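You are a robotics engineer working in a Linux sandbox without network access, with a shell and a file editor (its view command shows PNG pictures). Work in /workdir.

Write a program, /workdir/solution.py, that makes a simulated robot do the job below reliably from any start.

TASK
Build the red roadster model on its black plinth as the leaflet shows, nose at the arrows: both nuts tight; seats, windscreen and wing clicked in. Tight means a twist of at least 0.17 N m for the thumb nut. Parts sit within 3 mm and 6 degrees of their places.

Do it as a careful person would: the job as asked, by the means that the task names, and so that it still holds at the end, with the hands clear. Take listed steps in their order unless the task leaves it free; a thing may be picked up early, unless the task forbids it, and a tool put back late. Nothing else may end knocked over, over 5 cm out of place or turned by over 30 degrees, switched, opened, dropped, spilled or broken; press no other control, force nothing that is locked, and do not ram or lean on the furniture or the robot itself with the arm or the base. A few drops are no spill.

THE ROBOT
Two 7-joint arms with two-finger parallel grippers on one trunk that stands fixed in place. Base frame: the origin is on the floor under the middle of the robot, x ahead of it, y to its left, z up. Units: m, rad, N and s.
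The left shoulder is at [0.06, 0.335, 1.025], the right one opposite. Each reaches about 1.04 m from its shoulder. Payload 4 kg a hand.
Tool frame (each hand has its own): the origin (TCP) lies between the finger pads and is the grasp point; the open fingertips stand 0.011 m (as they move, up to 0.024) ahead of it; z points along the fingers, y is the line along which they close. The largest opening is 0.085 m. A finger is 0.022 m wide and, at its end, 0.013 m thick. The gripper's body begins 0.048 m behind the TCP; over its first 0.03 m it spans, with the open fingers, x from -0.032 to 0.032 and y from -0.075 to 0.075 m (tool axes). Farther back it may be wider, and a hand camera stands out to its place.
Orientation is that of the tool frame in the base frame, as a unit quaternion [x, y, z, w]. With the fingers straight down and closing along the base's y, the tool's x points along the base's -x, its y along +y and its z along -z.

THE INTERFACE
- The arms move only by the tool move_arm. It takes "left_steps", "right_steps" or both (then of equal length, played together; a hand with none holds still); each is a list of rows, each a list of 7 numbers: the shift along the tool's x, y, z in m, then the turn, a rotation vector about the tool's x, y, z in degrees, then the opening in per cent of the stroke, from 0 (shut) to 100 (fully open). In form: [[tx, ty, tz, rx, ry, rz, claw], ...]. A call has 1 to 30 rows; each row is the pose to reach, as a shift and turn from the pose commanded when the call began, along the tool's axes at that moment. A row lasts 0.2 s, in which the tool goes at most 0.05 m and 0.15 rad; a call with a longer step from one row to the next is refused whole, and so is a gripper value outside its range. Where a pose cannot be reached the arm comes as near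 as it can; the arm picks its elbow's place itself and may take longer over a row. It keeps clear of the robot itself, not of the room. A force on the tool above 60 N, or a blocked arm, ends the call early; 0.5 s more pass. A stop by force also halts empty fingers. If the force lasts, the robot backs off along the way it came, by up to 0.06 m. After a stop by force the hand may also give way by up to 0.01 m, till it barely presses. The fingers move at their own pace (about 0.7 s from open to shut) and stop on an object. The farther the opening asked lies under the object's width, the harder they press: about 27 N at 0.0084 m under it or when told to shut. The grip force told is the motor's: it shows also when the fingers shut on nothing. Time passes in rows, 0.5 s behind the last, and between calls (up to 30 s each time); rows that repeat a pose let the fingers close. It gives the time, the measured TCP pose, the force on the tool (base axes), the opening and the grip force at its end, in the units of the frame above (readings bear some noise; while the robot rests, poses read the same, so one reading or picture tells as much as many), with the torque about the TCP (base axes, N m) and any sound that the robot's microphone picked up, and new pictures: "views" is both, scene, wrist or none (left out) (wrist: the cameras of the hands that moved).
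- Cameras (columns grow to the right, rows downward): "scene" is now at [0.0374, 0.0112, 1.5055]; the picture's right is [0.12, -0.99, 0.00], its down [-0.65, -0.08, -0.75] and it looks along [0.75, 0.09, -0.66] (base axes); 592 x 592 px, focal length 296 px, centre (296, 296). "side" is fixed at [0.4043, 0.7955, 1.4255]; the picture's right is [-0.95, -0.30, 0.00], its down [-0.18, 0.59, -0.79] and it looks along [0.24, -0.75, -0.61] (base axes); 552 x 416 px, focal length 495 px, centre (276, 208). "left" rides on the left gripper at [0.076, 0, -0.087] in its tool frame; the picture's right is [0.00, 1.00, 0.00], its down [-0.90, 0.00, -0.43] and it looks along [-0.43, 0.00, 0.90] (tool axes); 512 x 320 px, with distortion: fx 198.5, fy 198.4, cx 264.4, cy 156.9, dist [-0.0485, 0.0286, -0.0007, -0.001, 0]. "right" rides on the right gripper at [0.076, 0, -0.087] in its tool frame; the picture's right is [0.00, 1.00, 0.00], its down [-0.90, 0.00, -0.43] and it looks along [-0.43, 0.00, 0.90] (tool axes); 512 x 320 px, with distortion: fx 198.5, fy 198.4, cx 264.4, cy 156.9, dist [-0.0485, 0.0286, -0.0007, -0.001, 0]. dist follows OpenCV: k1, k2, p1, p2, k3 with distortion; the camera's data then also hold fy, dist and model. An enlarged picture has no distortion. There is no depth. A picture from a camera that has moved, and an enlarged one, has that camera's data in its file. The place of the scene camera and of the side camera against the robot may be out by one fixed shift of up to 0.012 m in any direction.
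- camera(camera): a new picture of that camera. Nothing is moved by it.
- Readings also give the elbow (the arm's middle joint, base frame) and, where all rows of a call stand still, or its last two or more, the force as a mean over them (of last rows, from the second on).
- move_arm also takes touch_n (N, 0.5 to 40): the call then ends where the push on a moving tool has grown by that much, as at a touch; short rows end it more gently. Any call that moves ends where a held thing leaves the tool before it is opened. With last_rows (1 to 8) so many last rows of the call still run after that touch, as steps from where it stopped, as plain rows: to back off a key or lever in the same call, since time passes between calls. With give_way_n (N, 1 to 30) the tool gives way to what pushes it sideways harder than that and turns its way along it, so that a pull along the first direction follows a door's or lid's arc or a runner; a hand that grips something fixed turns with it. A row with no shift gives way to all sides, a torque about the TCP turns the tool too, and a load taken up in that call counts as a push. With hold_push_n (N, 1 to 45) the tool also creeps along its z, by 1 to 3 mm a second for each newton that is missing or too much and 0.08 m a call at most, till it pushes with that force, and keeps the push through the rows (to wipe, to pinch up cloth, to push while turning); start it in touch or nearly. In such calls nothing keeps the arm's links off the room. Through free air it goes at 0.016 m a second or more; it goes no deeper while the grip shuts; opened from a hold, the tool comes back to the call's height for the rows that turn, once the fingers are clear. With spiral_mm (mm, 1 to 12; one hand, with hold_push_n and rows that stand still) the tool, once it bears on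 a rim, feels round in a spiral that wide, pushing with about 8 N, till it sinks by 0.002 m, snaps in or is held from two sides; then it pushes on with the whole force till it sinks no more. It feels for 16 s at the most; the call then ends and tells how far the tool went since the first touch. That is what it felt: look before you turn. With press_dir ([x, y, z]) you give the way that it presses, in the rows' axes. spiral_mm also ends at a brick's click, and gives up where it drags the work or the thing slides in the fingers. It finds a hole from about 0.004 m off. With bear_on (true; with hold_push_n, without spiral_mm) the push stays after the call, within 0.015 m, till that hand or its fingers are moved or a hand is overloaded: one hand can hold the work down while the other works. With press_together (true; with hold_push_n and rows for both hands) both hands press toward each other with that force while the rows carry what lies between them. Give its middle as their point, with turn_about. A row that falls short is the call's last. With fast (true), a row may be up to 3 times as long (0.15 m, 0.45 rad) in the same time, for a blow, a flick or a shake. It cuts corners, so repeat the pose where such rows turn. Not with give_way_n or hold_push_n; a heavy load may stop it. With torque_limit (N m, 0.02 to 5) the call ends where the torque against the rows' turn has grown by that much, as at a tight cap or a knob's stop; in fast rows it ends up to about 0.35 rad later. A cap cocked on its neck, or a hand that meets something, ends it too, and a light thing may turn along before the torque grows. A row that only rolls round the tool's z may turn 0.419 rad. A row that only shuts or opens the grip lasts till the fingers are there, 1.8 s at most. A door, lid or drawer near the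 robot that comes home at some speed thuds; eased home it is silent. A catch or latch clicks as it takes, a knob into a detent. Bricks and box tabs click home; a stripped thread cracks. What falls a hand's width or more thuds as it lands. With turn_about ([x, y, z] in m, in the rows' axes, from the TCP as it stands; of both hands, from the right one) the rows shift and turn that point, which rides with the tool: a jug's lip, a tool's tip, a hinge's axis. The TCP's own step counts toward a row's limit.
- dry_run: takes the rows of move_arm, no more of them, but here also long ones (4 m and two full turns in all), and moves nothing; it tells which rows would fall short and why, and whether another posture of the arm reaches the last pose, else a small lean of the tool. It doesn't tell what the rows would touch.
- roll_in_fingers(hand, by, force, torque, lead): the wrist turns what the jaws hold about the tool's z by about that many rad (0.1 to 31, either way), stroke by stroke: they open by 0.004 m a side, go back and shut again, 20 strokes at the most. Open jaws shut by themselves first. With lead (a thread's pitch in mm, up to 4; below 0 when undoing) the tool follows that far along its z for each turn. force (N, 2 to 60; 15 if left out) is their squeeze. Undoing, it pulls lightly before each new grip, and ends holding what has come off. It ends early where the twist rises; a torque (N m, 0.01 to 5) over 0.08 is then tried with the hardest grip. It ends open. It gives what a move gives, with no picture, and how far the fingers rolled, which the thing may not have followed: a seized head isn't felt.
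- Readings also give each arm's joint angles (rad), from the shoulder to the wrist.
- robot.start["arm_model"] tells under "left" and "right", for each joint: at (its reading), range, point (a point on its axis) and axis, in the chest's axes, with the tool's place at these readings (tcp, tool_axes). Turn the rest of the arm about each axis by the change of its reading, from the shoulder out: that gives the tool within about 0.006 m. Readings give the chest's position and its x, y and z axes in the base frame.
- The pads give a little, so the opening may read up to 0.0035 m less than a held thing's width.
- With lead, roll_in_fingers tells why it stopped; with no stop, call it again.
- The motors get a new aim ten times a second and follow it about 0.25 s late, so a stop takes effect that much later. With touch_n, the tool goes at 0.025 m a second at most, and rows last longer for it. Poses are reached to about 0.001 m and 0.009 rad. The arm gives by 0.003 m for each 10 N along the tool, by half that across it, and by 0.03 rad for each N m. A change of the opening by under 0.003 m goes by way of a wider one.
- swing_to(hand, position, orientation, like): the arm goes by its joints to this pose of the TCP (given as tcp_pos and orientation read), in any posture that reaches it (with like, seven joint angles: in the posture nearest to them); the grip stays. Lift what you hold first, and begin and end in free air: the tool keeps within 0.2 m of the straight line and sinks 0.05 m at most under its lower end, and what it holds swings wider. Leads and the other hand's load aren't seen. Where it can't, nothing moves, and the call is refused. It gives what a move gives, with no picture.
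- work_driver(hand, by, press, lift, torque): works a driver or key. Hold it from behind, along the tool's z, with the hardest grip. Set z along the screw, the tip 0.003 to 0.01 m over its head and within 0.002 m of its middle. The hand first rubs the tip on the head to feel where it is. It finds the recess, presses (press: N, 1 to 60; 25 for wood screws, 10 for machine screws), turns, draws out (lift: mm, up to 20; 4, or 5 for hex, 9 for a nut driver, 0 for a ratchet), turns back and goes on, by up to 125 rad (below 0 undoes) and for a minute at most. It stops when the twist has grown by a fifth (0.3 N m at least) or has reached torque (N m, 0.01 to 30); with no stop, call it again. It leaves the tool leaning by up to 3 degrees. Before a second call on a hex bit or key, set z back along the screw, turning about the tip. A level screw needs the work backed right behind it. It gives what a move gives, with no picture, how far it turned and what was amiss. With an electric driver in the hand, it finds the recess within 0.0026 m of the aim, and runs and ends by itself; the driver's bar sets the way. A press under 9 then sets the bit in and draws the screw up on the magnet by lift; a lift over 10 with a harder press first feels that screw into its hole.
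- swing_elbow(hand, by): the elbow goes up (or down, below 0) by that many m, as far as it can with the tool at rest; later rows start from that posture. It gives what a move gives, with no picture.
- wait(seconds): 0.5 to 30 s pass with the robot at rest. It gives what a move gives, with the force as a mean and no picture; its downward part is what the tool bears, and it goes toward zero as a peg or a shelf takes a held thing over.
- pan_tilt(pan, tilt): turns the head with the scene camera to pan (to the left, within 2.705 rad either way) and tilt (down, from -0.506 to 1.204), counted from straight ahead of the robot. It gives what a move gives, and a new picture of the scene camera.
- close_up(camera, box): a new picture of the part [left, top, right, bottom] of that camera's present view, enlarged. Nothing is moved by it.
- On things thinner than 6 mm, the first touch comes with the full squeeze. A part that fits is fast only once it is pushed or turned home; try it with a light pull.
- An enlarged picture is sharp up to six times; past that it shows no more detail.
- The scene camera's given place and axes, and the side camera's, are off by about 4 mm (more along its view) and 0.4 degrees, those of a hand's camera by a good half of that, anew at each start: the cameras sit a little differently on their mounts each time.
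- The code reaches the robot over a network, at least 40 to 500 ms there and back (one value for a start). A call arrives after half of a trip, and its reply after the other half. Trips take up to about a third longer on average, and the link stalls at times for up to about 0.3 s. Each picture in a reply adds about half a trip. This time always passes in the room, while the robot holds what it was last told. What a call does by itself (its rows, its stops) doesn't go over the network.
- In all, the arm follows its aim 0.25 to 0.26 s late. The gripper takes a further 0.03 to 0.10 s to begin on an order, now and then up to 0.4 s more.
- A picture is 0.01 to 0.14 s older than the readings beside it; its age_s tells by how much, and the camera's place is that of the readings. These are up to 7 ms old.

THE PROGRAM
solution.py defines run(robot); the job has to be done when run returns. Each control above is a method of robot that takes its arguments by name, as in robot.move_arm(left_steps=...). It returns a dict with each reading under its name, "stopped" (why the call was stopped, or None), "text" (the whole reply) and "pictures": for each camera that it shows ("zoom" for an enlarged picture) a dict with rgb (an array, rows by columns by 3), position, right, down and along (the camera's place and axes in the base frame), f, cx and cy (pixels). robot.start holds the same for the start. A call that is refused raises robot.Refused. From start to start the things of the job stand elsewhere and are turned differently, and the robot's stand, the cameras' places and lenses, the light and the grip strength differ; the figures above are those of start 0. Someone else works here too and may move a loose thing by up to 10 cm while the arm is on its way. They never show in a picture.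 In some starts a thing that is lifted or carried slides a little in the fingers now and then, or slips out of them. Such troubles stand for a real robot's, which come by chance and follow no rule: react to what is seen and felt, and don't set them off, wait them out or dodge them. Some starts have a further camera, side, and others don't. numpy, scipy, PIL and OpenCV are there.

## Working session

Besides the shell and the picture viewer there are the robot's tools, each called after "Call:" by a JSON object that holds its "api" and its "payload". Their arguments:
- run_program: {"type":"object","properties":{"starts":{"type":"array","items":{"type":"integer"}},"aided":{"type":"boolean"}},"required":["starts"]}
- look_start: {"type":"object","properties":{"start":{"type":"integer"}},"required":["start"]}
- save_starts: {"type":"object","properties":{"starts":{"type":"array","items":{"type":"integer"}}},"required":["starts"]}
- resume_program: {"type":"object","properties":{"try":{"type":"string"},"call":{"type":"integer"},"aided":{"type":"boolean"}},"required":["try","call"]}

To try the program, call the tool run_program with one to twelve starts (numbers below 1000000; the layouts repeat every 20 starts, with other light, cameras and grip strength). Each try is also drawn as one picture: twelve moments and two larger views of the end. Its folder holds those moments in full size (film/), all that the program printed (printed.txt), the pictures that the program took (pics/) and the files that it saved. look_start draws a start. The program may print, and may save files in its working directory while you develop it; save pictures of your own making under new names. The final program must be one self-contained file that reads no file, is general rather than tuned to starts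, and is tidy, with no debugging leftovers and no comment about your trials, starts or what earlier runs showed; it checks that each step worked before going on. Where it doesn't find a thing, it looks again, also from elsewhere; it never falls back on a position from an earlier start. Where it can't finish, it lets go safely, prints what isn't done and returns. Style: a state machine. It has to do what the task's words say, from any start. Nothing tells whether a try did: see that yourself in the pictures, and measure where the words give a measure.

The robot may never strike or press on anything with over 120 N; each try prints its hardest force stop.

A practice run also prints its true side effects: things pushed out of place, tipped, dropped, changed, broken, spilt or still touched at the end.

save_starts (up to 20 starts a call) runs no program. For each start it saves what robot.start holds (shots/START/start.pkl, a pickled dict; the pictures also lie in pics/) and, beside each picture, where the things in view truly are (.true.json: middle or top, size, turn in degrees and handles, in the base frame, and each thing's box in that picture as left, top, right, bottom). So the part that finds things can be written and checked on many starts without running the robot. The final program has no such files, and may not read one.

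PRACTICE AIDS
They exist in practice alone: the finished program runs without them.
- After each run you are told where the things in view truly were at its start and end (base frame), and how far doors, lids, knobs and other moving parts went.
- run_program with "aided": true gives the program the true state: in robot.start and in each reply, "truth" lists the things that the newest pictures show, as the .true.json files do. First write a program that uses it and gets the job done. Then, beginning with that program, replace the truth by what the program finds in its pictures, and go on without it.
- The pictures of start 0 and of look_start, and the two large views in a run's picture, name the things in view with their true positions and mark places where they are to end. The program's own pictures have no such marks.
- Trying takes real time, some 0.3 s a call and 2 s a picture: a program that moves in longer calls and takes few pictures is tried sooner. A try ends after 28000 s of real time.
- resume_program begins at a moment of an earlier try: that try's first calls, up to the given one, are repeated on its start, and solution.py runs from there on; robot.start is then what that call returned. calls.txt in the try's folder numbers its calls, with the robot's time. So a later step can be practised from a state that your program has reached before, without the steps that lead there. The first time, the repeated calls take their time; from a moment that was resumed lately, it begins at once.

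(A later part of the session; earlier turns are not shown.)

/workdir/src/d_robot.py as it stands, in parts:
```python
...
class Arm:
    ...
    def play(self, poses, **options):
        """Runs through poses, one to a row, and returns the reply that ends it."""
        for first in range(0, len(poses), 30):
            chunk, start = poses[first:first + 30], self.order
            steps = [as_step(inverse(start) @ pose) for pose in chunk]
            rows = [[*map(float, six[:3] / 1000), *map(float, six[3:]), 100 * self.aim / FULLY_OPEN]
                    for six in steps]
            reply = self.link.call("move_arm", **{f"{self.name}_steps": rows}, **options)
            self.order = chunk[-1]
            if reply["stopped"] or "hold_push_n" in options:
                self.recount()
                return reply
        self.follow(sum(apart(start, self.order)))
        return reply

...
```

```bash
cd /workdir; sed -n '1,/== right seat/p' runs/008_start2/log.txt | sed 's/array//g; s/stopped in row//; s/move_arm //' | cut -c1-230
```

```text
  f001_ #7 score 0.83 n 546 moved [10.69 12.62 -4.93  0.    0.    0.22] [(617, 988)]
calibrated 0.8117136800708608 [596.92  40.73 759.     0.     0.    90.06] [([-1.86,  0.39,  4.09, -0.27,  0.11,  0.11]), ([ 3.24, -0.26, -1.15,  0.06,  0.02,  0.02])]
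== floor pan #40 69s real
   grasp left cost 1.30 lean [-10.   0.   0.] (([-10.  ,  -0.01,   0.  ]), -89.9387510350059) tip [49.34  0.    8.91]
  f002_floor_pan #46 score 0.72 n 760 moved [-0.04  1.16 -1.46  0.04  0.18  0.11] [(624, 994)]
    #48 77s l {'touch_n': 6} [743.1  94.4 777.9] F [0.5, 0.5, -0.5] M [-0.03, -0.04, -0.02] open 0.0545 0.0 [] {"left joints allow a turn about the tool's z of": [1.745, -4.538]}
   miss [-0.26  0.21 -0.72 -0.21  0.18 -0.3 ]
   width 44 44.0 F [ 0.5  0.8 -0.1]
    #50 81s l {'touch_n': 20} [742.8  94.6 802.9] F [-0.3, -0.5, -1.5] M [0.15, -0.02, 0.01] open 0.044 21.6 [] {"left joints allow a turn about the tool's z of": [1.745, -4.538]}
   carried 44.0 F [ 0.1  0.2 -1.2]
   witness [ 652.44 -177.89  924.08] (([28.35,  6.52, -0.  ]), 18.85286300788064) -60.01677245937188
   witness miss [-0.27  0.38 -0.02 -0.04 -0.2  -0.  ]
  f003_floor_pan #62 score 0.68 n 1685 moved [ 1.36 -0.13 -1.5  -0.27 -0.2   0.12] [(622, 986), (898, 991)]
  f004_floor_pan #62 score 0.71 n 1691 moved [ 0.05 -0.04 -0.46 -0.01 -0.    0.03] [(622, 986), (898, 991)]
    car moved [-0.64 -0.42  0.26 -0.    0.    0.01] views [([-0.09, -0.1 ,  0.25]), ([-0.02,  0.2 , -0.62])] host 0.85/672 part vs target [ 0.06  0.97 77.52  0.23 -0.47 -0.28]
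    #63 97s l {} [597.5  94.6 861.7] F [0.1, -0.4, -2.5] M [0.08, -0.01, 0.02] open 0.044 21.6 [] {"left joints allow a turn about the tool's z of": [2.443, -4.887]}
   before [-0.01 -0.03 66.82  0.23 -0.14 -0.29]
    #64 103s l {'touch_n': 5} [597.   95.1 817.7] F [-0.2, 0.1, -2.1] M [0.09, 0.0, -0.04] open 0.044 22.1 [] {"left joints allow a turn about the tool's z of": [2.443, -5.061]}
    #65 108s l {'touch_n': 5} [597.4  94.5 794.9] F [0.4, 0.2, -0.6] M [0.1, -0.04, -0.01] open 0.044 21.6 [' 19 (left hand): TOUCH'] {"left joints allow a turn about the tool's z of": [2.443, -5.061]}
   gap [-0.15  0.02  0.1   0.15 -0.06 -0.28]
    #66 110s l {'hold_push_n': 8, 'press_dir': [-0.18, 0.0, 0.98]} [597.5  94.4 794.8] F [-1.8, 0.9, 5.2] M [0.17, 0.03, -0.02] open 0.044 21.7 [] {"left joints allow a turn about the tool's z of": [2.443, -5.061]}
   gap [-0.25 -0.08 -0.    0.15 -0.06 -0.28]
    #67 111s l {} [597.4  94.3 794.8] F [0.4, 0.5, 2.3] M [0.17, 0.0, -0.01] open 0.044 21.5 [] {"left joints allow a turn about the tool's z of": [2.443, -5.061]}
   gap [-0.35  0.02 -0.    0.15 -0.06 -0.28]
    #68 113s l {} [597.3  94.4 794.8] F [-0.2, 0.1, 0.1] M [-0.01, -0.01, 0.03] open 0.0502 0.0 [] {"left joints allow a turn about the tool's z of": [2.443, -5.061]}
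    #69 115s l {'touch_n': 8} [597.  100.4 822.3] F [-0.6, 0.3, 0.5] M [0.01, 0.0, -0.02] open 0.0502 0.0 [] {"left joints allow a turn about the tool's z of": [2.443, -5.061]}
  f005_floor_pan #78 score 0.75 n 2036 moved [-0.07 -0.15  0.11 -0.   -0.23 -0.3 ] [(625, 994), (626, 999)]
  f006_floor_pan #78 score 0.78 n 2047 moved [-0.1  -0.14 -0.01  0.1   0.13  0.05] [(625, 994), (626, 999)]
    car moved [ 0.02  0.06  0.11  0.01 -0.01 -0.02] views [([-0.01, -0.37,  0.32]), ([ 0.  ,  0.37, -0.47])] host 0.88/1243 part vs target [-0.12 -0.35 -0.01  0.08 -0.09 -0.23]
== front wheel set #78 150s real
   grasp left cost 0.30 lean [ 0. -0.  0.] (([ 0.1,  0.1, -0. ]), -90.18138531059515) tip [ 0.  54.4  5. ]
  f007_front_wheel_set #81 score 0.87 n 419 moved [-0.98  1.09 -1.36 -0.02 -0.12  0.1 ] [(320, 512)]
    #83 135s l {'touch_n': 6} [659.7 395.2 797.6] F [-0.2, 0.2, -0.3] M [0.01, -0.04, 0.0] open 0.0254 0.0 [] {"left joints allow a turn about the tool's z of": [5.061, -2.269]}
   miss [ 0.7  -0.15  0.52 -0.12 -0.22  0.26]
   width 15 14.8 F [1.  0.  0.9]
    #85 139s l {'touch_n': 20} [659.6 394.7 823.6] F [-1.1, 0.3, 0.4] M [0.01, -0.04, 0.04] open 0.0148 21.8 [] {"left joints allow a turn about the tool's z of": [5.061, -2.269]}
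   carried 15.100000000000001 F [ 0.2 -1.  -1.8]
   witness [654.43 -87.17 872.51] (([28.35,  6.52, -0.  ]), 18.85286300788064) -60.00000000000001
   witness miss [-0.23 -1.42  0.78  0.27  0.02 -0.3 ]
  f008_front_wheel_set #94 score 0.77 n 717 moved [-1.14 -0.1  -1.22 -0.3  -2.03 -0.42] [(622, 984), (620, 516)]
  f009_front_wheel_set #94 score 0.84 n 715 moved [-0.11 -0.19  0.13 -0.36  2.47 -0.09] [(622, 984), (620, 516)]
    car moved [-0.03  0.03 -0.15  0.02 -0.01  0.04] views [([ 0.07, -0.28,  0.7 ]), ([-0.17,  0.26, -0.51])] host 0.79/847 part vs target [ 2.07 -0.61 25.47 -0.01  0.38  0.66]
    #95 157s l {} [544.  130.2 824.4] F [0.5, -0.9, -1.0] M [-0.03, 0.01, -0.01] open 0.0151 21.7 [] {"left joints allow a turn about the tool's z of": [2.618, -5.061]}
   before [ 0.12 -0.61 14.4   0.08  0.3   0.17]
    #96 162s l {'touch_n': 5} [543.9 129.8 810. ] F [-1.7, 0.7, 3.7] M [0.03, -0.04, 0.0] open 0.0151 21.8 [] {"left joints allow a turn about the tool's z of": [2.618, -5.061]}
   gap [-0.06 -0.62  0.17 -0.09 -0.19  0.17]
    #97 164s l {'hold_push_n': 8, 'press_dir': [0.01, -0.0, 1.0]} [544.1 129.6 809.8] F [-3.3, 1.0, 7.1] M [0.06, -0.09, 0.02] open 0.0151 21.7 [] {"left joints allow a turn about the tool's z of": [2.618, -5.061]}
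   gap [-0.22 -0.86  0.05 -0.17 -0.27  0.17]
    #98 165s l {} [544.1 129.8 809.9] F [0.8, -0.9, 2.7] M [-0.05, -0.07, 0.01] open 0.0151 22.0 [] {"left joints allow a turn about the tool's z of": [2.618, -5.061]}
   gap [-0.1  -0.86  0.14 -0.17 -0.11  0.17]
    #99 166s l {} [542.7 130.2 808.6] F [-2.3, 0.6, 3.3] M [0.01, 0.0, 0.02] open 0.0208 0.1 [] {"left joints allow a turn about the tool's z of": [2.618, -5.061]}
    #100 168s l {'touch_n': 8} [543.8 130.4 837. ] F [0.3, -0.3, 0.2] M [0.02, -0.01, 0.0] open 0.0213 0.1 [] {"left joints allow a turn about the tool's z of": [2.618, -5.061]}
  f010_front_wheel_set #105 score 0.73 n 728 moved [ 0.41 -0.75  0.19  0.18 -0.65  0.24] [(321, 943), (620, 513)]
  f011_front_wheel_set #105 score 0.82 n 728 moved [-0.22 -0.21 -0.01 -0.18  0.16 -0.17] [(321, 943), (620, 513)]
    car moved [ 0.17 -0.06 -0.14  0.01 -0.01 -0.02] views [([ 0.19, -0.37,  0.76]), ([-0.23,  0.34, -0.58])] host 0.81/997 part vs target [-0.06 -0.76  0.32 -0.01 -0.5   0.17]
== rear wheel set #105 223s real
   grasp left cost 0.35 lean [ 0. -0.  0.] (([ 0.1 ,  0.11, -0.  ]), -90.2660141621143) tip [ 0.  54.4  5. ]
  f012_rear_wheel_set #108 score 0.85 n 421 moved [-0.25  0.94 -1.43 -0.03  0.23  0.16] [(320, 512)]
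    #110 184s l {'touch_n': 6} [712.4 393.7 798.5] F [0.1, 1.0, 0.1] M [0.04, -0.01, -0.02] open 0.025 0.1 [] {"left joints allow a turn about the tool's z of": [1.571, -5.061]}
   miss [ 0.4  -0.43 -0.35 -0.01  0.05  0.32]
   width 15 14.7 F [0.8 0.1 0. ]
    #112 188s l {'touch_n': 20} [712.4 393.6 824.2] F [0.2, -0.7, -0.7] M [0.01, 0.02, -0.01] open 0.0153 21.5 [] {"left joints allow a turn about the tool's z of": [1.571, -5.061]}
   carried 15.299999999999999 F [-0.7  0.7 -0.1]
   witness [ 654.79 -267.31  872.61] (([28.35,  6.52, -0.  ]), 18.85286300788064) -60.00000000000001
   witness miss [-0.53  0.51  0.39  0.03  0.12  0.27]
  f013_rear_wheel_set #120 score 0.72 n 780 moved [ 0.03  0.02 12.6  -0.2  -0.52 -0.47] [(627, 993), (621, 513)]
  f014_rear_wheel_set #120 score 0.82 n 775 moved [-0.04 -0.17 -0.4  -0.13 -3.91 -0.14] [(627, 993), (621, 513)]
    car moved [-0.57  0.26  0.05  0.01 -0.01 -0.05] views [([ 0.05, -0.29,  0.65]), ([-0.08,  0.32, -0.64])] host 0.73/1452 part vs target [ 0.61 -1.84 11.46 -0.16 -4.32  0.63]
    #121 205s l {} [543.3 -45.5 838.6] F [0.5, -0.3, 0.5] M [-0.01, 0.02, 0.0] open 0.0153 21.9 [] {"left joints allow a turn about the tool's z of": [2.618, -4.538]}
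   before [-0.72 -0.56 14.52  0.3   0.22  0.04]
    #122 209s l {'touch_n': 5} [543.1 -45.  824. ] F [-1.2, 0.0, 3.2] M [0.0, -0.04, 0.03] open 0.0148 21.6 [] {"left joints allow a turn about the tool's z of": [2.618, -4.538]}
   gap [-0.17 -0.8   0.45 -0.27  0.14  0.06]
    #123 211s l {'hold_push_n': 8, 'press_dir': [-0.08, 0.0, 1.0]} [543.3 -45.3 823.9] F [-1.5, 1.4, 6.9] M [0.01, 0.02, 0.06] open 0.0148 21.1 [] {"left joints allow a turn about the tool's z of": [2.618, -4.538]}
   gap [-0.47 -1.01  0.35 -0.27  0.14  0.06]
    #124 212s l {} [543.2 -45.1 823.9] F [1.7, -0.5, 4.2] M [0.0, -0.02, -0.01] open 0.0148 21.5 [] {"left joints allow a turn about the tool's z of": [2.618, -4.538]}
   gap [-0.38 -1.02  0.52 -0.43  0.3   0.07]
    #125 214s l {} [543.1 -44.9 823.9] F [-0.5, -0.5, 0.4] M [-0.01, -0.01, 0.02] open 0.0214 0.1 [] {"left joints allow a turn about the tool's z of": [2.618, -4.538]}
    #126 216s l {'touch_n': 8} [542.8 -42.3 850.7] F [-0.9, 0.7, 0.1] M [0.03, 0.03, 0.03] open 0.0214 0.1 [] {"left joints allow a turn about the tool's z of": [2.618, -4.538]}
  f015_rear_wheel_set #131 score 0.72 n 740 moved [ 0.5  -0.65  0.5   0.16  0.99  0.17] [(322, 988), (618, 513)]
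  f016_rear_wheel_set #131 score 0.76 n 736 moved [-0.13 -0.33 -0.25 -0.13  0.48 -0.14] [(322, 988), (618, 513)]
    car moved [ 0.31 -0.09  0.01  0.01 -0.01 -0.03] views [([-0.03, -0.43,  0.58]), ([-0.01,  0.38, -0.6 ])] host 0.77/1362 part vs target [ 0.12 -0.61  0.42  0.05  1.49 -0.1 ]
== dashboard #131 292s real
   grasp right cost 0.52 lean [ 0. -5.  0.] (([ 0.11, -4.92,  0.  ]), -0.1681661067890884) tip [-0.   -2.92 28.96]
  f017_dashboard #134 score 0.89 n 273 moved [0.93 0.87 0.22 0.08 0.02 0.14] [(320, 512)]
    #136 232s r {'touch_n': 6} [ 734.9 -172.3  800.7] F [0.2, 0.3, 0.3] M [0.0, 0.01, 0.02] open 0.0243 0.1 [] {"right joints allow a turn about the tool's z of": [3.142, -3.665]}
   miss [ 0.21  0.48  0.9  -0.08 -0.17 -0.1 ]
   width 14 14.1 F [-0.2 -1.  -0.6]
    #138 235s r {'touch_n': 20} [ 734.8 -172.7  825.9] F [0.1, 0.3, -0.7] M [-0.02, 0.01, 0.01] open 0.0141 22.2 [] {"right joints allow a turn about the tool's z of": [3.142, -3.665]}
   carried 14.1 F [-0.4  0.   0.4]
   witness [430.63 205.22 898.71] (([-25.43, -10.49,   0.  ]), 55.220658844915285) 120.40375072858275
   witness miss [ 0.9  -0.56  0.42  0.1   0.02 -0.08]
  f018_dashboard #146 score 0.80 n 413 moved [-0.52 -0.55  1.34 -0.19  0.41 -0.29] [(626, 520), (622, 989)]
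  f019_dashboard #146 score 0.85 n 409 moved [-0.03  0.05  0.86  0.06  0.19 -0.09] [(626, 520), (622, 989)]
    car moved [ 0.34 -0.3   0.02  0.    0.02  0.1 ] views [([-0.36,  0.2 , -0.51]), ([ 0.33, -0.56,  0.49])] host 0.73/1232 part vs target [-0.29 -0.07 20.03 -0.15  0.26 -0.05]
    #147 252s r {} [599.5  66.7 833.7] F [-1.2, 0.1, 0.3] M [0.01, -0.01, 0.02] open 0.0141 21.6 [] {"right joints allow a turn about the tool's z of": [2.618, -4.189]}
   before [ 0.16 -0.36 10.53 -0.03 -0.2  -0.03]
    #148 256s r {'touch_n': 5} [600.   66.6 825.4] F [-0.5, -1.7, 0.5] M [0.0, 0.01, 0.02] open 0.0141 21.6 [' 14 (right hand): TOUCH'] {"right joints allow a turn about the tool's z of": [2.618, -4.189]}
   gap [ 0.08 -0.86  2.23 -0.03 -0.2  -0.03]
    #149 258s r {'touch_n': 5} [599.7  66.7 825.6] F [0.4, -0.4, 0.7] M [0.04, 0.02, 0.0] open 0.0141 21.4 [' 5 (right hand): TOUCH'] {"right joints allow a turn about the tool's z of": [2.618, -4.189]}
   gap [-0.04 -0.67  2.43 -0.15  0.03 -0.04]
    #150 260s r {'hold_push_n': 8, 'press_dir': [-0.08, 0.0, 1.0]} [599.8  66.8 825.1] F [-3.2, -2.8, 9.3] M [0.24, 0.03, 0.11] open 0.0141 21.6 [] {"right joints allow a turn about the tool's z of": [2.618, -4.189]}
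   gap [ 0.7  -0.98  1.94 -0.38 -0.66  0.1 ]
    #151 261s r {} [599.8  66.7 825.3] F [-1.6, 0.1, 4.1] M [0.19, 0.0, 0.04] open 0.0141 21.3 [] {"right joints allow a turn about the tool's z of": [2.618, -4.189]}
   gap [ 0.39 -0.88  2.13 -0.26 -0.43  0.1 ]
    #152 262s r {} [599.7  66.5 825.3] F [-1.2, 0.8, -0.2] M [-0.02, 0.01, 0.0] open 0.0198 0.0 [] {"right joints allow a turn about the tool's z of": [2.618, -4.189]}
    #153 264s r {'touch_n': 8} [596.7  65.8 852.9] F [-0.7, -0.1, -0.4] M [-0.01, 0.01, -0.01] open 0.0198 0.0 [] {"right joints allow a turn about the tool's z of": [2.618, -4.189]}
  f020_dashboard #158 score 0.85 n 574 moved [-0.15 -0.63 -1.02  0.17 -0.01  0.12] [(621, 514), (618, 515)]
  f021_dashboard #158 score 0.87 n 582 moved [ 0.3   0.13  0.83  0.04  0.12 -0.16] [(621, 514), (618, 515)]
    car moved [ 0.22 -0.01 -0.03  0.01  0.02  0.01] views [([-0.34,  0.44, -0.29]), ([ 0.33, -0.47,  0.34])] host 0.75/1370 part vs target [-0.23 -0.29 -0.13  0.19  0.11 -0.1 ]
== centre console #158 373s real
   grasp right cost 0.33 lean [ 0. -0.  0.] (([-0.13,  0.01,  0.  ]), 89.93460575061681) tip [-3.  0.  8.]
  f022_centre_console #161 score 0.90 n 204 moved [0.45 1.17 0.22 0.29 0.03 0.15] [(320, 512)]
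    #163 283s r {'touch_n': 6} [ 629.8 -212.3  781.2] F [-0.7, -0.3, 0.1] M [0.04, -0.02, 0.0] open 0.0218 0.0 [] {"right joints allow a turn about the tool's z of": [5.061, -2.269]}
   miss [ 0.33  0.33 -0.49  0.05 -0.05 -0.01]
   width 12 12.1 F [0.4 0.  0.3]
    #165 286s r {'touch_n': 20} [ 630.5 -212.9  805.8] F [0.1, -0.9, -0.8] M [-0.04, 0.0, -0.04] open 0.0121 21.6 [] {"right joints allow a turn about the tool's z of": [5.061, -2.269]}
   carried 12.1 F [ 0.2 -0.5  0.2]
   witness [653.05 253.68 865.88] (([-28.35,   6.52,   0.  ]), -18.85286300788064) 60.00609488070886
   witness miss [-0.49 -0.13  1.14  0.29 -0.18  0.25]
  f023_centre_console #169 score 0.78 n 180 moved [-1.2   0.56  2.15 -0.49 -0.02 -0.82] [(320, 512), (320, 512)]
  f024_centre_console #169 score 0.78 n 179 moved [ 0.66  0.1   0.24  0.07 -0.33  0.  ] [(320, 512), (320, 512)]
    car moved [ 0.07 -0.21  0.14  0.01 -0.   -0.14] views [([-0.15,  0.14, -0.39]), ([-0.11, -0.14,  0.22])] host 0.82/422 part vs target [-0.78 -0.04 16.78 -0.51  0.1   1.15]
    #170 300s r {} [598.1  30.7 812.7] F [-0.2, 0.3, -0.1] M [0.01, -0.04, -0.01] open 0.0121 21.6 [] {"right joints allow a turn about the tool's z of": [4.363, -2.443]}
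   before [-0.48 -0.2   8.98 -0.03  0.1   0.34]
    #171 303s r {'touch_n': 5} [598.1  30.7 803.4] F [-0.6, -0.3, 3.0] M [0.09, -0.02, 0.02] open 0.0121 22.1 [] {"right joints allow a turn about the tool's z of": [4.363, -2.443]}
   gap [-0.39 -0.35 -0.31 -0.19 -0.06 -0.23]
    #172 305s r {'hold_push_n': 8, 'press_dir': [0.0, 0.01, 1.0]} [598.2  30.7 803.3] F [-3.5, -3.2, 9.0] M [0.1, 0.06, 0.07] open 0.0121 21.6 [] {"right joints allow a turn about the tool's z of": [4.363, -2.443]}
   gap [-0.24 -0.4  -0.4  -0.11 -0.3  -0.15]
    #173 306s r {} [598.1  30.7 803.3] F [-0.2, -1.5, 4.7] M [0.11, 0.0, -0.02] open 0.0121 21.3 [] {"right joints allow a turn about the tool's z of": [4.363, -2.443]}
   gap [-0.29 -0.45 -0.4  -0.35 -0.22 -0.23]
    #174 308s r {} [598.   30.6 803.2] F [0.1, 0.3, -0.6] M [0.0, 0.0, 0.01] open 0.0179 0.1 [] {"right joints allow a turn about the tool's z of": [4.363, -2.443]}
    #175 310s r {'touch_n': 8} [597.5  30.4 830.8] F [-0.4, 1.0, 0.9] M [0.0, 0.01, 0.0] open 0.0179 0.1 [] {"right joints allow a turn about the tool's z of": [4.363, -2.443]}
  f025_centre_console #178 score 0.86 n 160 moved [ 0.25 -0.28  0.5  -0.01 -1.47 -0.81] [(320, 512), (320, 512)]
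  f026_centre_console #178 score 0.88 n 161 moved [ 0.4  -0.07  0.42 -0.12 -0.02  0.04] [(320, 512), (320, 512)]
    car moved [ 0.28 -0.17  0.05  0.01 -0.   -0.05] views [([-0.04,  0.02, -0.32]), ([ 0.01, -0.07,  0.24])] host 0.82/715 part vs target [ 0.39 -0.22  0.92 -0.14 -1.49 -0.78]
== left seat #178 441s real
   grasp right cost 0.29 lean [ 0. -0.  0.] (([ 0.  ,  0.18, -0.  ]), 89.84421105227162) tip [-10.   0.  25.]
  f027_left_seat #181 score 0.92 n 265 moved [0.38 1.23 0.07 0.17 0.08 0.45] [(320, 512)]
    #183 325s r {'touch_n': 6} [ 559.8 -193.9  796.9] F [-0.2, 0.7, 0.6] M [0.01, 0.0, -0.01] open 0.0388 0.0 [] {"right joints allow a turn about the tool's z of": [5.236, -2.618]}
   miss [ 0.33  0.31 -0.05  0.    0.08 -0.2 ]
   width 28.8 28.8 F [-0.6 -0.3  0.7]
    #185 329s r {'touch_n': 20} [ 559.6 -194.7  821.7] F [-0.2, -0.7, -0.3] M [0.02, 0.02, 0.0] open 0.0288 21.5 [] {"right joints allow a turn about the tool's z of": [5.236, -2.443]}
   carried 28.8 F [ 0.  -0.2 -0.2]
   witness [358.08  61.46 899.77] (([-16.78, -21.8 ,   0.  ]), 85.22065884491529) 149.93262905235983
   witness miss [ 0.22 -0.97 -1.42  0.2   0.16  0.32]
  f028_left_seat #190 score 0.74 n 433 moved [ 0.12  0.71  1.67 -0.05 -0.68 -0.19] [(320, 512), (620, 513)]
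  f029_left_seat #190 score 0.86 n 427 moved [ 0.38  0.44  1.11  0.1  -0.44  0.02] [(320, 512), (620, 513)]
    car moved [ 0.02  0.62 -0.12 -0.01 -0.    0.16] views [([-0.43,  0.26, -0.42]), ([ 0.35, -0.27,  0.59])] host 0.78/784 part vs target [ 0.03 -0.95 17.    0.34  0.19 -0.07]
    #191 345s r {} [573.8  11.4 827. ] F [0.0, 0.4, 0.9] M [0.02, 0.0, -0.01] open 0.0288 22.4 [] {"right joints allow a turn about the tool's z of": [4.538, -2.618]}
   before [-0.16 -0.75  8.51 -0.14  0.19 -0.08]
    #192 348s r {'touch_n': 5} [573.2  11.7 818.9] F [1.7, 0.3, 0.9] M [0.05, -0.01, -0.01] open 0.0288 21.9 ['heard: snap', ' 14 (right hand): TOUCH'] {"right joints allow a turn about the tool's z of": [4.538, -2.618], 'heard': 
   gap [ 0.21 -0.06  0.42 -0.06  0.11 -0.08]
    #193 351s r {'hold_push_n': 8, 'press_dir': [-0.0, -0.0, 1.0]} [573.2  11.7 818.8] F [-1.7, -1.9, 8.2] M [0.04, 0.1, 0.02] open 0.0288 21.7 [] {"right joints allow a turn about the tool's z of": [4.538, -2.618]}
   gap [ 0.21 -0.2   0.32 -0.22  0.11 -0.08]
    #194 353s r {'hold_push_n': 16, 'press_dir': [-0.0, -0.01, 1.0]} [573.2  11.7 818.8] F [-4.2, -3.8, 15.2] M [-0.02, 0.07, 0.03] open 0.0288 22.0 [] {"right joints allow a turn about the tool's z of": [4.538, -2.618]}
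   gap [ 0.28 -0.27  0.34 -0.31  0.03 -0.08]
    #195 355s r {'hold_push_n': 28, 'press_dir': [-0.0, -0.01, 1.0]} [573.5  13.3 810.8] F [-8.1, -5.0, 27.0] M [-0.12, 0.09, -0.02] open 0.0288 22.0 [] {"right joints allow a turn about the tool's z of": [4.538, -2.618]}
   gap [ 1.82 -0.9  -7.67 -0.71  0.11 -0.08]
    #196 356s r {} [573.6  13.3 810.8] F [-2.3, -1.1, 13.9] M [-0.08, -0.02, -0.04] open 0.0288 22.1 [] {"right joints allow a turn about the tool's z of": [4.538, -2.618]}
   gap [ 1.89 -0.93 -7.66 -0.63  0.03 -0.08]
    #197 357s r {} [574.   13.1 810.8] F [0.0, 0.4, -0.1] M [-0.01, 0.01, 0.02] open 0.035 0.1 [] {"right joints allow a turn about the tool's z of": [4.538, -2.618]}
    #198 360s r {'touch_n': 8} [572.3  10.3 831.7] F [0.9, -0.5, -0.4] M [-0.01, 0.0, 0.0] open 0.035 0.1 [] {"right joints allow a turn about the tool's z of": [4.538, -2.618]}
  f030_left_seat #201 score 0.83 n 568 moved [-0.21 -0.6  -0.04  0.4  -0.25 -0.02] [(320, 512), (320, 512)]
  f031_left_seat #201 score 0.87 n 600 moved [ 0.3   0.43  0.52 -0.09 -0.05  0.02] [(320, 512), (320, 512)]
    car moved [ 0.25 -0.1   0.08  0.    0.01  0.02] views [([-0.44,  0.28, -0.34]), ([ 0.43, -0.31,  0.23])] host 0.77/723 part vs target [ 0.25 -0.04  0.56  0.28 -0.29 -0.14]
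== right seat #201 531s real
```

```bash
cd /workdir && cat > dev/sl.py <<'E'
import sys,re
t=open(sys.argv[1]).read()
if len(sys.argv)>2:
    a=t.index('== '+sys.argv[2]); t=t[a:]
    if len(sys.argv)>3 and '== '+sys.argv[3] in t: t=t[:t.index('== '+sys.argv[3])]
t=re.sub(r'''"(left|right) joints allow a turn about the tool's z of": \[[^\]]*\](, )?''','',t)
for a,b in (('array',''),('stopped in row ',''),('move_arm ',''),(' [] {}',''),(' {}',''),("'touch_n'",'T'),("'hold_push_n'",'H'),(' (left hand)',''),(' (right hand)',''),('    ',' ')): t=t.replace(a,b)
t=re.sub(r", 'press_dir': \[[^\]]*\]",'',t); t=re.sub(r' \[\(\d+, \d+\)(, \(\d+, \d+\))*\]','',t); t=re.sub(r' +',' ',t)
print('\n'.join(l[:420] for l in t.splitlines() if not l.startswith((' witness',' miss',' carried'))))
E
python3 dev/sl.py runs/008_start2/log.txt bonnet
```

```text
== bonnet #223 620s real
 grasp left cost 0.30 lean [ 0. -0. 0.] (([ 0.02, -0.03, 0. ]), -89.97529930655452) tip [-10. 0. 4.]
 f037_bonnet #228 score 0.88 n 371 moved [ 0.07 1.05 -1.02 0.04 0.06 0.11]
 #230 432s l {T: 6} [563.3 283.2 770.4] F [0.5, -0.3, 0.4] M [0.02, -0.04, -0.03] open 0.0661 0.1
 width 56 55.800000000000004 F [-0.3 1. 0.9]
 #232 436s l {T: 20} [564.2 283. 795.4] F [0.0, -0.2, -0.9] M [0.01, -0.02, -0.04] open 0.0558 22.1
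 f038_bonnet #242 score 0.75 n 657 moved [-0.42 -0.22 -0.71 0.19 0.56 0.11]
 f039_bonnet #242 score 0.84 n 658 moved [ 0.17 0.24 0.06 0.05 -0.4 0.16]
 car moved [-0.58 0.06 -0.02 -0. 0. 0.02] views [([-0.12, 0.11, 0.43]), ([ 0.11, -0.05, -0.42])] host 0.84/539 part vs target [ 1. -0.03 53.12 -0.06 0.14 0.03]
 #243 453s l [598.1 123.3 856.3] F [-0.5, -0.1, -0.1] M [0.03, 0.03, -0.03] open 0.0558 21.5
 before [-0.11 -0.04 42.62 -0.06 0.14 0.03]
 #244 460s l {T: 5} [598.1 123.7 813.3] F [0.1, -0.8, 0.8] M [-0.03, 0.02, 0.0] open 0.0558 21.4
 #245 461s l {T: 5} [598.2 123.7 813.3] F [-0.1, 0.2, 2.2] M [-0.09, 0.0, 0.06] open 0.0558 21.9
 gap [ 0.24 -0.14 -0.38 -0.06 0.14 0.03]
 #246 463s l {H: 8} [598.7 123.3 813.4] F [-1.4, 1.5, 7.3] M [0.13, 0.11, -0.03] open 0.0558 21.8
 gap [-0.16 -0.64 -0.28 -0.06 0.14 0.03]
 #247 464s l [598.6 123.3 813.5] F [0.6, 0.6, 3.6] M [0.08, 0.03, -0.05] open 0.0558 21.7
 gap [-0.16 -0.61 -0.18 -0.23 0.14 0.03]
 #248 466s l [598.4 123.3 813.3] F [-0.5, -0.4, -0.7] M [-0.01, 0.01, -0.02] open 0.0623 0.0
 #249 468s l {T: 8} [597.7 122.9 841.6] F [0.3, 0.3, 0.1] M [0.01, -0.04, 0.0] open 0.0623 0.0
 f040_bonnet #254 score 0.82 n 663 moved [-0.22 -0.51 -0.21 -0.26 0.39 0.05]
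 f041_bonnet #254 score 0.82 n 670 moved [ 0.17 0.26 0.03 0.13 -0.16 0.02]
 car moved [ 0.14 -0.08 -0.05 0. -0. 0.01] views [([-0.18, -0.08, 0.55]), ([ 0.16, 0.06, -0.47])] host 0.83/250 part vs target [-0.29 -0.19 -0.19 -0.15 0.21 0.1 ]
== rear deck #254 700s real
 grasp left cost 0.33 lean [ 0. -0. 0.] (([ 0.05, 0.04, -0. ]), -90.00833749955093) tip [8. 0. 5.]
 f042_rear_deck #258 score 0.88 n 392 moved [-0.28 0.9 -0.88 -0.05 0.01 0.13]
 #260 486s l {T: 6} [656.4 298. 771.7] F [-0.1, -0.8, -0.3] M [0.0, 0.02, 0.0] open 0.0664 0.0
 width 56 56.099999999999994 F [-0.3 0.2 0.6]
 #262 490s l {T: 20} [656.8 298.6 797.2] F [0.0, -0.2, -0.9] M [0.0, 0.0, -0.02] open 0.0561 21.8
 f043_rear_deck #272 score 0.82 n 666 moved [ 0.16 -0.51 0.19 0.3 0.05 -0.16]
 f044_rear_deck #272 score 0.83 n 667 moved [-0.09 0.3 0.1 0.14 -0.12 0.01]
 car moved [-0.27 0.36 -0.02 -0. 0. -0.02] views [([-0.22, -0.18, 0.34]), ([ 0.15, 0.21, -0.31])] host 0.80/710 part vs target [ 0.93 -0.21 52.39 -0.15 -0.13 0.16]
 #273 509s l [598.7 -44.4 857.7] F [1.3, -0.5, -0.7] M [-0.04, 0.0, 0.03] open 0.0561 22.3
 before [ 0.37 -1.06 42.48 -0.23 -0.21 0.16]
 #274 516s l {T: 5} [598.4 -44.5 815.2] F [0.6, -0.3, -1.2] M [0.01, -0.06, -0.02] open 0.0561 21.9
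 #275 517s l {T: 5} [598.5 -44.6 815. ] F [-0.7, 0.1, 2.8] M [0.15, 0.02, 0.05] open 0.0561 21.9
 gap [ 0.08 -0.83 -0.2 -0.07 -0.05 0.16]
 #276 519s l {H: 8} [598.5 -44.7 814.8] F [-0.6, 0.1, 6.0] M [0.14, 0.14, -0.01] open 0.0561 22.2
 gap [-0.09 -0.9 -0.37 -0.23 0.11 0.16]
 #277 520s l [598.5 -44.7 814.8] F [0.3, 0.1, 4.1] M [0.07, 0.12, -0.02] open 0.0561 22.4
 gap [-0.09 -0.9 -0.37 -0.23 0.11 0.16]
 #278 521s l [598.4 -44.6 814.7] F [0.0, 0.0, -0.7] M [-0.02, 0.03, 0.0] open 0.0625 0.1
 #279 524s l {T: 8} [597.5 -44.6 841.4] F [0.3, 0.1, 0.0] M [0.03, -0.03, -0.01] open 0.0625 0.1
 f045_rear_deck #284 score 0.84 n 843 moved [-0. -0.73 -0.01 -0.18 -0.2 0.2 ]
 f046_rear_deck #284 score 0.86 n 845 moved [-0.21 0.31 0.21 0.1 0.07 -0.02]
 car moved [-0.13 -0.11 0.04 0. 0. -0.03] views [([-0.29, -0.21, 0.27]), ([ 0.26, 0.23, -0.33])] host 0.84/457 part vs target [ 0.04 -0.51 -0.01 -0.12 -0.15 0.23]
== front nut #284 786s real
 grasp right cost 0.89 lean [ 0. -0. 0.] (([ 0. , 0.08, -0. ]), 30.067303796458624) tip [0. 0. 2.]
 f047_front_nut #287 score 0.81 n 175 moved [ 0.47 0.85 -0.27 -0.11 -0. 0. ]
 #289 542s r {T: 6} [ 618.2 -320. 774. ] F [-0.6, 0.2, 0.0] M [-0.01, -0.01, -0.02] open 0.0346 0.1
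 width 24.5 24.7 F [ 0.9 0. -0.6]
 #291 545s r {T: 20} [ 618.4 -319.9 799.6] F [-0.3, -0.2, -0.1] M [0.02, 0.02, 0.0] open 0.0247 21.8
 f048_front_nut #295 score 0.71 n 247 moved [ 0.17 -0.02 0.78 -0.09 0.33 0.02]
 f049_front_nut #295 score 0.74 n 259 moved [ 0.64 -0.52 0.73 -0.45 0. 0. ]
 car moved [ 0.58 -0.97 0.26 0.01 0.01 0.08] views [([-0.36, 0.2 , -0.6 ]), ([ 0.32, -0.43, 0.24])] host 0.83/180 part vs target [ 0.13 0.45 23.46 -0.65 -0.03 -0.15]
 #296 561s r [597.4 107.6 858.7] F [0.3, -0.1, -0.8] M [-0.01, -0.03, -0.03] open 0.0241 21.7
 before [ 0.23 0.85 12.16 -0.17 -0.02 0.33]
 #297 563s r {T: 5} [598.1 106.9 852.9] F [0.3, -0.1, -0.3] M [0.01, 0.01, 0.03] open 0.0241 21.9 ['8: TOUCH']
 gap [-0.52 0.13 6.36 -0.2 0.09 0.33]
 #298 565s r {T: 5} [598.1 106.9 852.9] F [0.5, 0.6, 0.3] M [-0.04, -0.01, 0.01] open 0.0241 21.1 ['6: TOUCH']
 gap [-0.52 0.12 6.36 -0.2 0.09 -0.14]
 f050_front_nut #300 score 0.72 n 253 moved [-0.78 0.03 0.8 -0.12 -0.31 0.02]
 f051_front_nut #300 score 0.79 n 256 moved [ 0.67 -0.65 0.68 -0.72 0.03 0.01]
 car moved [-0.45 0.34 0.18 0.01 0.01 -0.01] views [([-0.13, 0.32, -0.54]), ([ 0.24, -0.39, 0.29])] host 0.90/137 part vs target [ 0.14 -0.15 6.07 -0.71 0.38 -0.15]
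 #301 599s roll_in_fingers r {'by': 6.3, 'force': 15, 'torque': 0.21, 'lead': 1.0} [598. 106.9 851.6] F [0.1, -0.4, 0.3] M [0.0, -0.01, 0.0] open 0.0377 0.2 ['fingers rolled: 6.301', 'strokes: 4'] {'fingers rolled': 6.301, 'strokes': 4}
 gap [ 0.22 0.23 4.77 -0.07 0.2 -0.98]
 f052_front_nut #303 score 0.74 n 303 moved [-0.46 0.26 -0.21 -0.68 0.79 0. ]
 #304 633s roll_in_fingers r {'by': 6.3, 'force': 15, 'torque': 0.21, 'lead': 1.0} [597.7 106.9 850.2] F [-0.4, 0.2, 0.9] M [-0.03, 0.0, 0.02] open 0.0377 0.0 ['fingers rolled: 6.301', 'strokes: 4'] {'fingers rolled': 6.301, 'strokes': 4}
 gap [ 0.31 0.53 3.37 -0.01 -0.01 -2.26]
 f053_front_nut #306 score 0.73 n 302 moved [-0.4 0.28 0.28 -0.57 0.69 -0. ]
 #307 696s roll_in_fingers r {'by': 25, 'force': 15, 'torque': 0.21, 'lead': 1.0} [597.2 107.4 847.7] F [-0.3, 0.5, 0.3] M [0.02, 0.01, -0.01] open 0.0377 0.1 ['fingers rolled: 15.184', 'strokes: 6'] {'fingers rolled': 15.184, 'strokes': 6}
 gap [ -1.48 1.7 0.88 -0.03 3. -152.35]
 #308 758s roll_in_fingers r {'by': 25, 'force': 15, 'torque': 0.21, 'lead': 1.0} [597.3 107.4 845.8] F [-0.7, 0.4, 0.1] M [-0.02, -0.01, 0.01] open 0.0377 0.1 ['fingers rolled: 9.652', 'strokes: 6', 'stopped: the twist at the wrist rose to the torque asked for'] {'fingers rolled': 9.652, 'strokes': 6}
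 gap [ 0.55 0.9 -1.04 0.26 0.51 -11.63]
 #309 759s r [597.3 107.5 845.8] F [-0.5, -0.4, 0.1] M [-0.01, 0.0, 0.02] open 0.0303 0.0
 #310 762s r {T: 8} [598.6 107.6 875.4] F [0.5, 0.2, -0.1] M [-0.02, 0.03, 0.0] open 0.0303 0.1
 f054_front_nut #313 score 0.79 n 294 moved [ 0.02 1.4 -0.62 0.66 2.1 0.14]
 f055_front_nut #313 score 0.75 n 345 moved [ 0.44 -0.5 0.79 -0.48 -0.35 0.14]
 car moved [ 0.69 0.66 -0.15 -0. 0. 0.14] views [([-0.27, 0.2 , -0.11]), ([ 0.38, -0.3 , 0.31])] host 0.93/195 part vs target [-0.4 0.14 0.31 0.19 1.75 0.14]
== rear nut #313 1297s real
 grasp right cost 0.04 lean [ 0. -0. 0.] (([-0.02, 0.09, 0. ]), 30.243732725132517) tip [0. 0. 2.]
 f056_rear_nut #316 score 0.82 n 175 moved [ 0.54 1.17 -0.19 -0.13 -0.02 0. ]
 #318 779s r {T: 6} [ 556.3 -319.5 773.4] F [-0.7, -0.1, 0.1] M [-0.02, 0.03, 0.02] open 0.0341 0.0
 width 24.5 24.7 F [-0.3 -0.3 -0.4]
 #320 782s r {T: 20} [ 556.5 -319.2 799.1] F [-0.5, 0.7, -0.4] M [0.03, 0.0, -0.03] open 0.0247 21.8
 f057_rear_nut #324 score 0.70 n 245 moved [ 0.2 -0.02 -0.43 -0.03 -0.43 0. ]
 f058_rear_nut #324 score 0.76 n 243 moved [ 0.02 -0.21 0.38 -0.16 0.06 -0. ]
 car moved [-0.49 0.29 -0.31 -0.01 -0. -0.17] views [([-0.06, -0.14, -0.17]), ([0.08, 0.22, 0.58])] host 0.85/123 part vs target [ 0.1 -1.63 24.18 0.17 0.07 -0.2 ]
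 #325 797s r [598.2 -26.9 858.2] F [0.5, 0.3, -0.6] M [0.01, 0.01, -0.01] open 0.0243 21.9
 before [-0.8 -0.79 12.78 0.28 0.1 -0.2 ]
 #326 800s r {T: 5} [597.6 -26.4 851.9] F [0.0, 0.6, -0.3] M [0.0, 0.0, 0.0] open 0.0243 22.6 ['13: TOUCH']
 gap [-0.32 -0.31 6.48 0.03 0.15 -0.2 ]
 #327 802s r {T: 5} [597.6 -26.5 851.8] F [0.3, -0.1, 0.3] M [-0.11, -0.03, 0.04] open 0.0243 22.2 ['6: TOUCH']
 gap [-0.26 -0.32 6.38 0.01 -0.21 -0.09]
 f059_rear_nut #329 score 0.68 n 244 moved [-0.1 -0. 0.42 -0.14 0.05 0.03]
 f060_rear_nut #329 score 0.73 n 251 moved [-0.2 0.02 0.38 0.51 0.16 0.01]
 car moved [-0.45 -0.35 -0.28 -0.01 0. -0.17] views [([-0.22, -0.33, -0.29]), ([0.13, 0.46, 0.68])] host 0.82/92 part vs target [-0.12 -0.09 6.64 0.42 0.04 0.07]
 #330 827s roll_in_fingers r {'by': 6.3, 'force': 15, 'torque': 0.21, 'lead': 1.0} [597.2 -26.6 851.1] F [0.3, -0.3, -0.2] M [0.03, -0.04, 0.01] open 0.0374 0.1 ['fingers rolled: 6.283', 'strokes: 3'] {'fingers rolled': 6.283, 'strokes': 3}
 gap [ 0.07 0.71 5.94 -1.56 1.42 179.94]
 f061_rear_nut #332 score 0.77 n 309 moved [ 0.28 -0.03 -0.47 0.27 0.72 -0. ]
 #333 860s roll_in_fingers r {'by': 6.3, 'force': 15, 'torque': 0.21, 'lead': 1.0} [597.5 -26.3 850.4] F [-0.4, -0.7, 0.7] M [0.0, -0.01, 0.03] open 0.0374 0.0 ['fingers rolled: 6.283', 'strokes: 3'] {'fingers rolled': 6.283, 'strokes': 3}
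 gap [ 0.18 0.36 5.23 0.87 -1.6 -179.92]
 f062_rear_nut #335 score 0.75 n 306 moved [ 0.38 0.01 -0.75 0.25 0.63 -0. ]
 #336 933s roll_in_fingers r {'by': 25, 'force': 15, 'torque': 0.21, 'lead': 1.0} [596.8 -26. 848. ] F [-0.2, -0.2, 0.5] M [0.05, 0.0, 0.01] open 0.0374 0.1 ['fingers rolled: 15.708', 'strokes: 6'] {'fingers rolled': 15.708, 'strokes': 6}
 gap [ 0.25 0.95 2.83 -0.04 2.01 179.59]
 #337 994s roll_in_fingers r {'by': 25, 'force': 15, 'torque': 0.21, 'lead': 1.0} [596.9 -26.6 846.7] F [0.1, 1.0, -0.3] M [-0.02, 0.01, -0.02] open 0.0374 0.0 ['fingers rolled: 9.442', 'strokes: 6', 'stopped: the twist at the wrist rose to the torque asked for'] {'fingers rolled': 9.442, 'strokes': 6}
 gap [ -0.55 0.43 1.54 -0.03 0.54 -12.35]
 #338 995s r [596.9 -26.6 846.7] F [0.4, -0.3, 0.3] M [0.01, 0.01, 0.01] open 0.0305 0.1
 #339 998s r {T: 8} [595.4 -26.4 877.5] F [0.3, 0.5, -0.4] M [-0.02, -0.01, 0.0] open 0.0308 0.1
 f063_rear_nut #342 score 0.62 n 345 moved [-0.43 0.35 -0.06 -3.32 1.67 0.6 ]
 f064_rear_nut #342 score 0.67 n 322 moved [-0.78 0.7 -0.75 -0.15 0.28 -0.47]
 car moved [-0.71 -0.7 -0.59 -0.01 -0. 0.33] views [([ 0.03, -0.56, 0.72]), ([-0.08, 0.69, 0.1 ])] host 0.74/104 part vs target [-0.67 1.73 -0.19 -3.47 1.95 -0.22]
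== left flank #342 1825s real
 grasp left cost 3.37 lean [ -0. -11. 0.] (([ 0.05, -0.08, 0. ]), -90.38785420223277) tip [-4. 51.5 17. ]
 f065_left_flank #347 score 0.77 n 347 moved [ 0.01 1.2 -0.36 -0.05 -0.17 0.01]
 #349 1016s l {T: 6} [828.6 204.8 788.6] F [-0.7, -0.8, -0.3] M [0.0, -0.02, -0.02] open 0.0262 0.1
 width 11.8 12.8 F [0.5 0.5 1.8]
 #351 1020s l {T: 20} [823.6 205.3 813.3] F [-0.1, 0.9, -1.9] M [-0.03, 0.02, 0.06] open 0.0128 22.1
 f066_left_flank #361 score 0.71 n 628 moved [-0.28 -0.57 -0.73 -0.06 0.1 -0.94]
 f067_left_flank #361 score 0.72 n 629 moved [-0.05 0.06 -0.06 -0.03 0.01 0.02]
 car moved [ 1.29 0.05 -0.02 -0. -0.01 0.25] views [([-0.14, -0.29, 0.22]), ([-0.1 , 0.13, -0.2 ])] host 0.28/362 part vs target [ 1.48 13.72 59.61 -0. -0.04 -0.19]
 #362 1040s l {T: 5} [516.9 38.8 819.4] F [-0.1, -0.5, -0.3] M [0.05, -0.02, 0.0] open 0.0128 21.6
 #363 1041s l [520.2 37.8 819.4] F [0.6, -0.1, -1.9] M [-0.01, 0.01, 0.01] open 0.0128 22.0
 before [ 0.31 34.69 10.36 -0. -0.04 -0.19]
 #364 1044s l {T: 5} [520.8 37.3 810.7] F [0.1, 0.9, -0.6] M [0.07, -0.01, 0.02] open 0.0128 21.8 ['15: TOUCH']
 gap [-0.23 33.33 2.18 -0.49 0.13 -0.11]
 #365 1046s l {T: 5} [520.4 37. 810.9] F [0.7, -0.2, -0.2] M [-0.06, 0.01, 0.0] open 0.0128 21.9 ['5: TOUCH']
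 gap [-1.05 34.37 1.92 0. 0.28 -0.6 ]
 #366 1048s l {H: 8} [520.5 36.5 810.8] F [-1.2, 0.6, 5.9] M [-0.02, -0.1, 0.03] open 0.0128 21.8
 gap [-1.48 33.98 2.05 -0.24 0.2 -0.6 ]
 #367 1049s l [520.6 36.5 810.9] F [-0.7, -0.2, 3.6] M [0.04, -0.07, 0.04] open 0.0128 21.9
 gap [-1.48 34. 2. -0.08 0.2 -0.6 ]
 #368 1051s l [520.2 36.5 810.9] F [-1.3, 0.7, 0.0] M [-0.03, -0.01, 0.01] open 0.0184 0.3
 #369 1053s l {T: 8} [520.5 37.5 838. ] F [-0.5, -0.3, 0.7] M [0.02, 0.04, 0.0] open 0.0181 0.1 ['heard: thud, thud'] {'heard': 'thud, thud'}
 f068_left_flank #378 score 0.07 n 508 moved [ 159.33 36244.99 -57.54 -0.09 0.12 -0.03]
 f069_left_flank #378 score 0.08 n 506 moved [ 0.76 27.61 -1.56 0. -0.09 0. ]
 car moved [-0.18 0.15 0.22 0. -0.01 -0.1 ] views [([ 0.37, 0.38, -0.16]), ([-0.35, -0.4 , -0.13])] host 0.11/965 part vs target [ -6.83 -3771.23 9.86 -0.21 0.12 0.08]
FAILED left flank
done 1946s real
```

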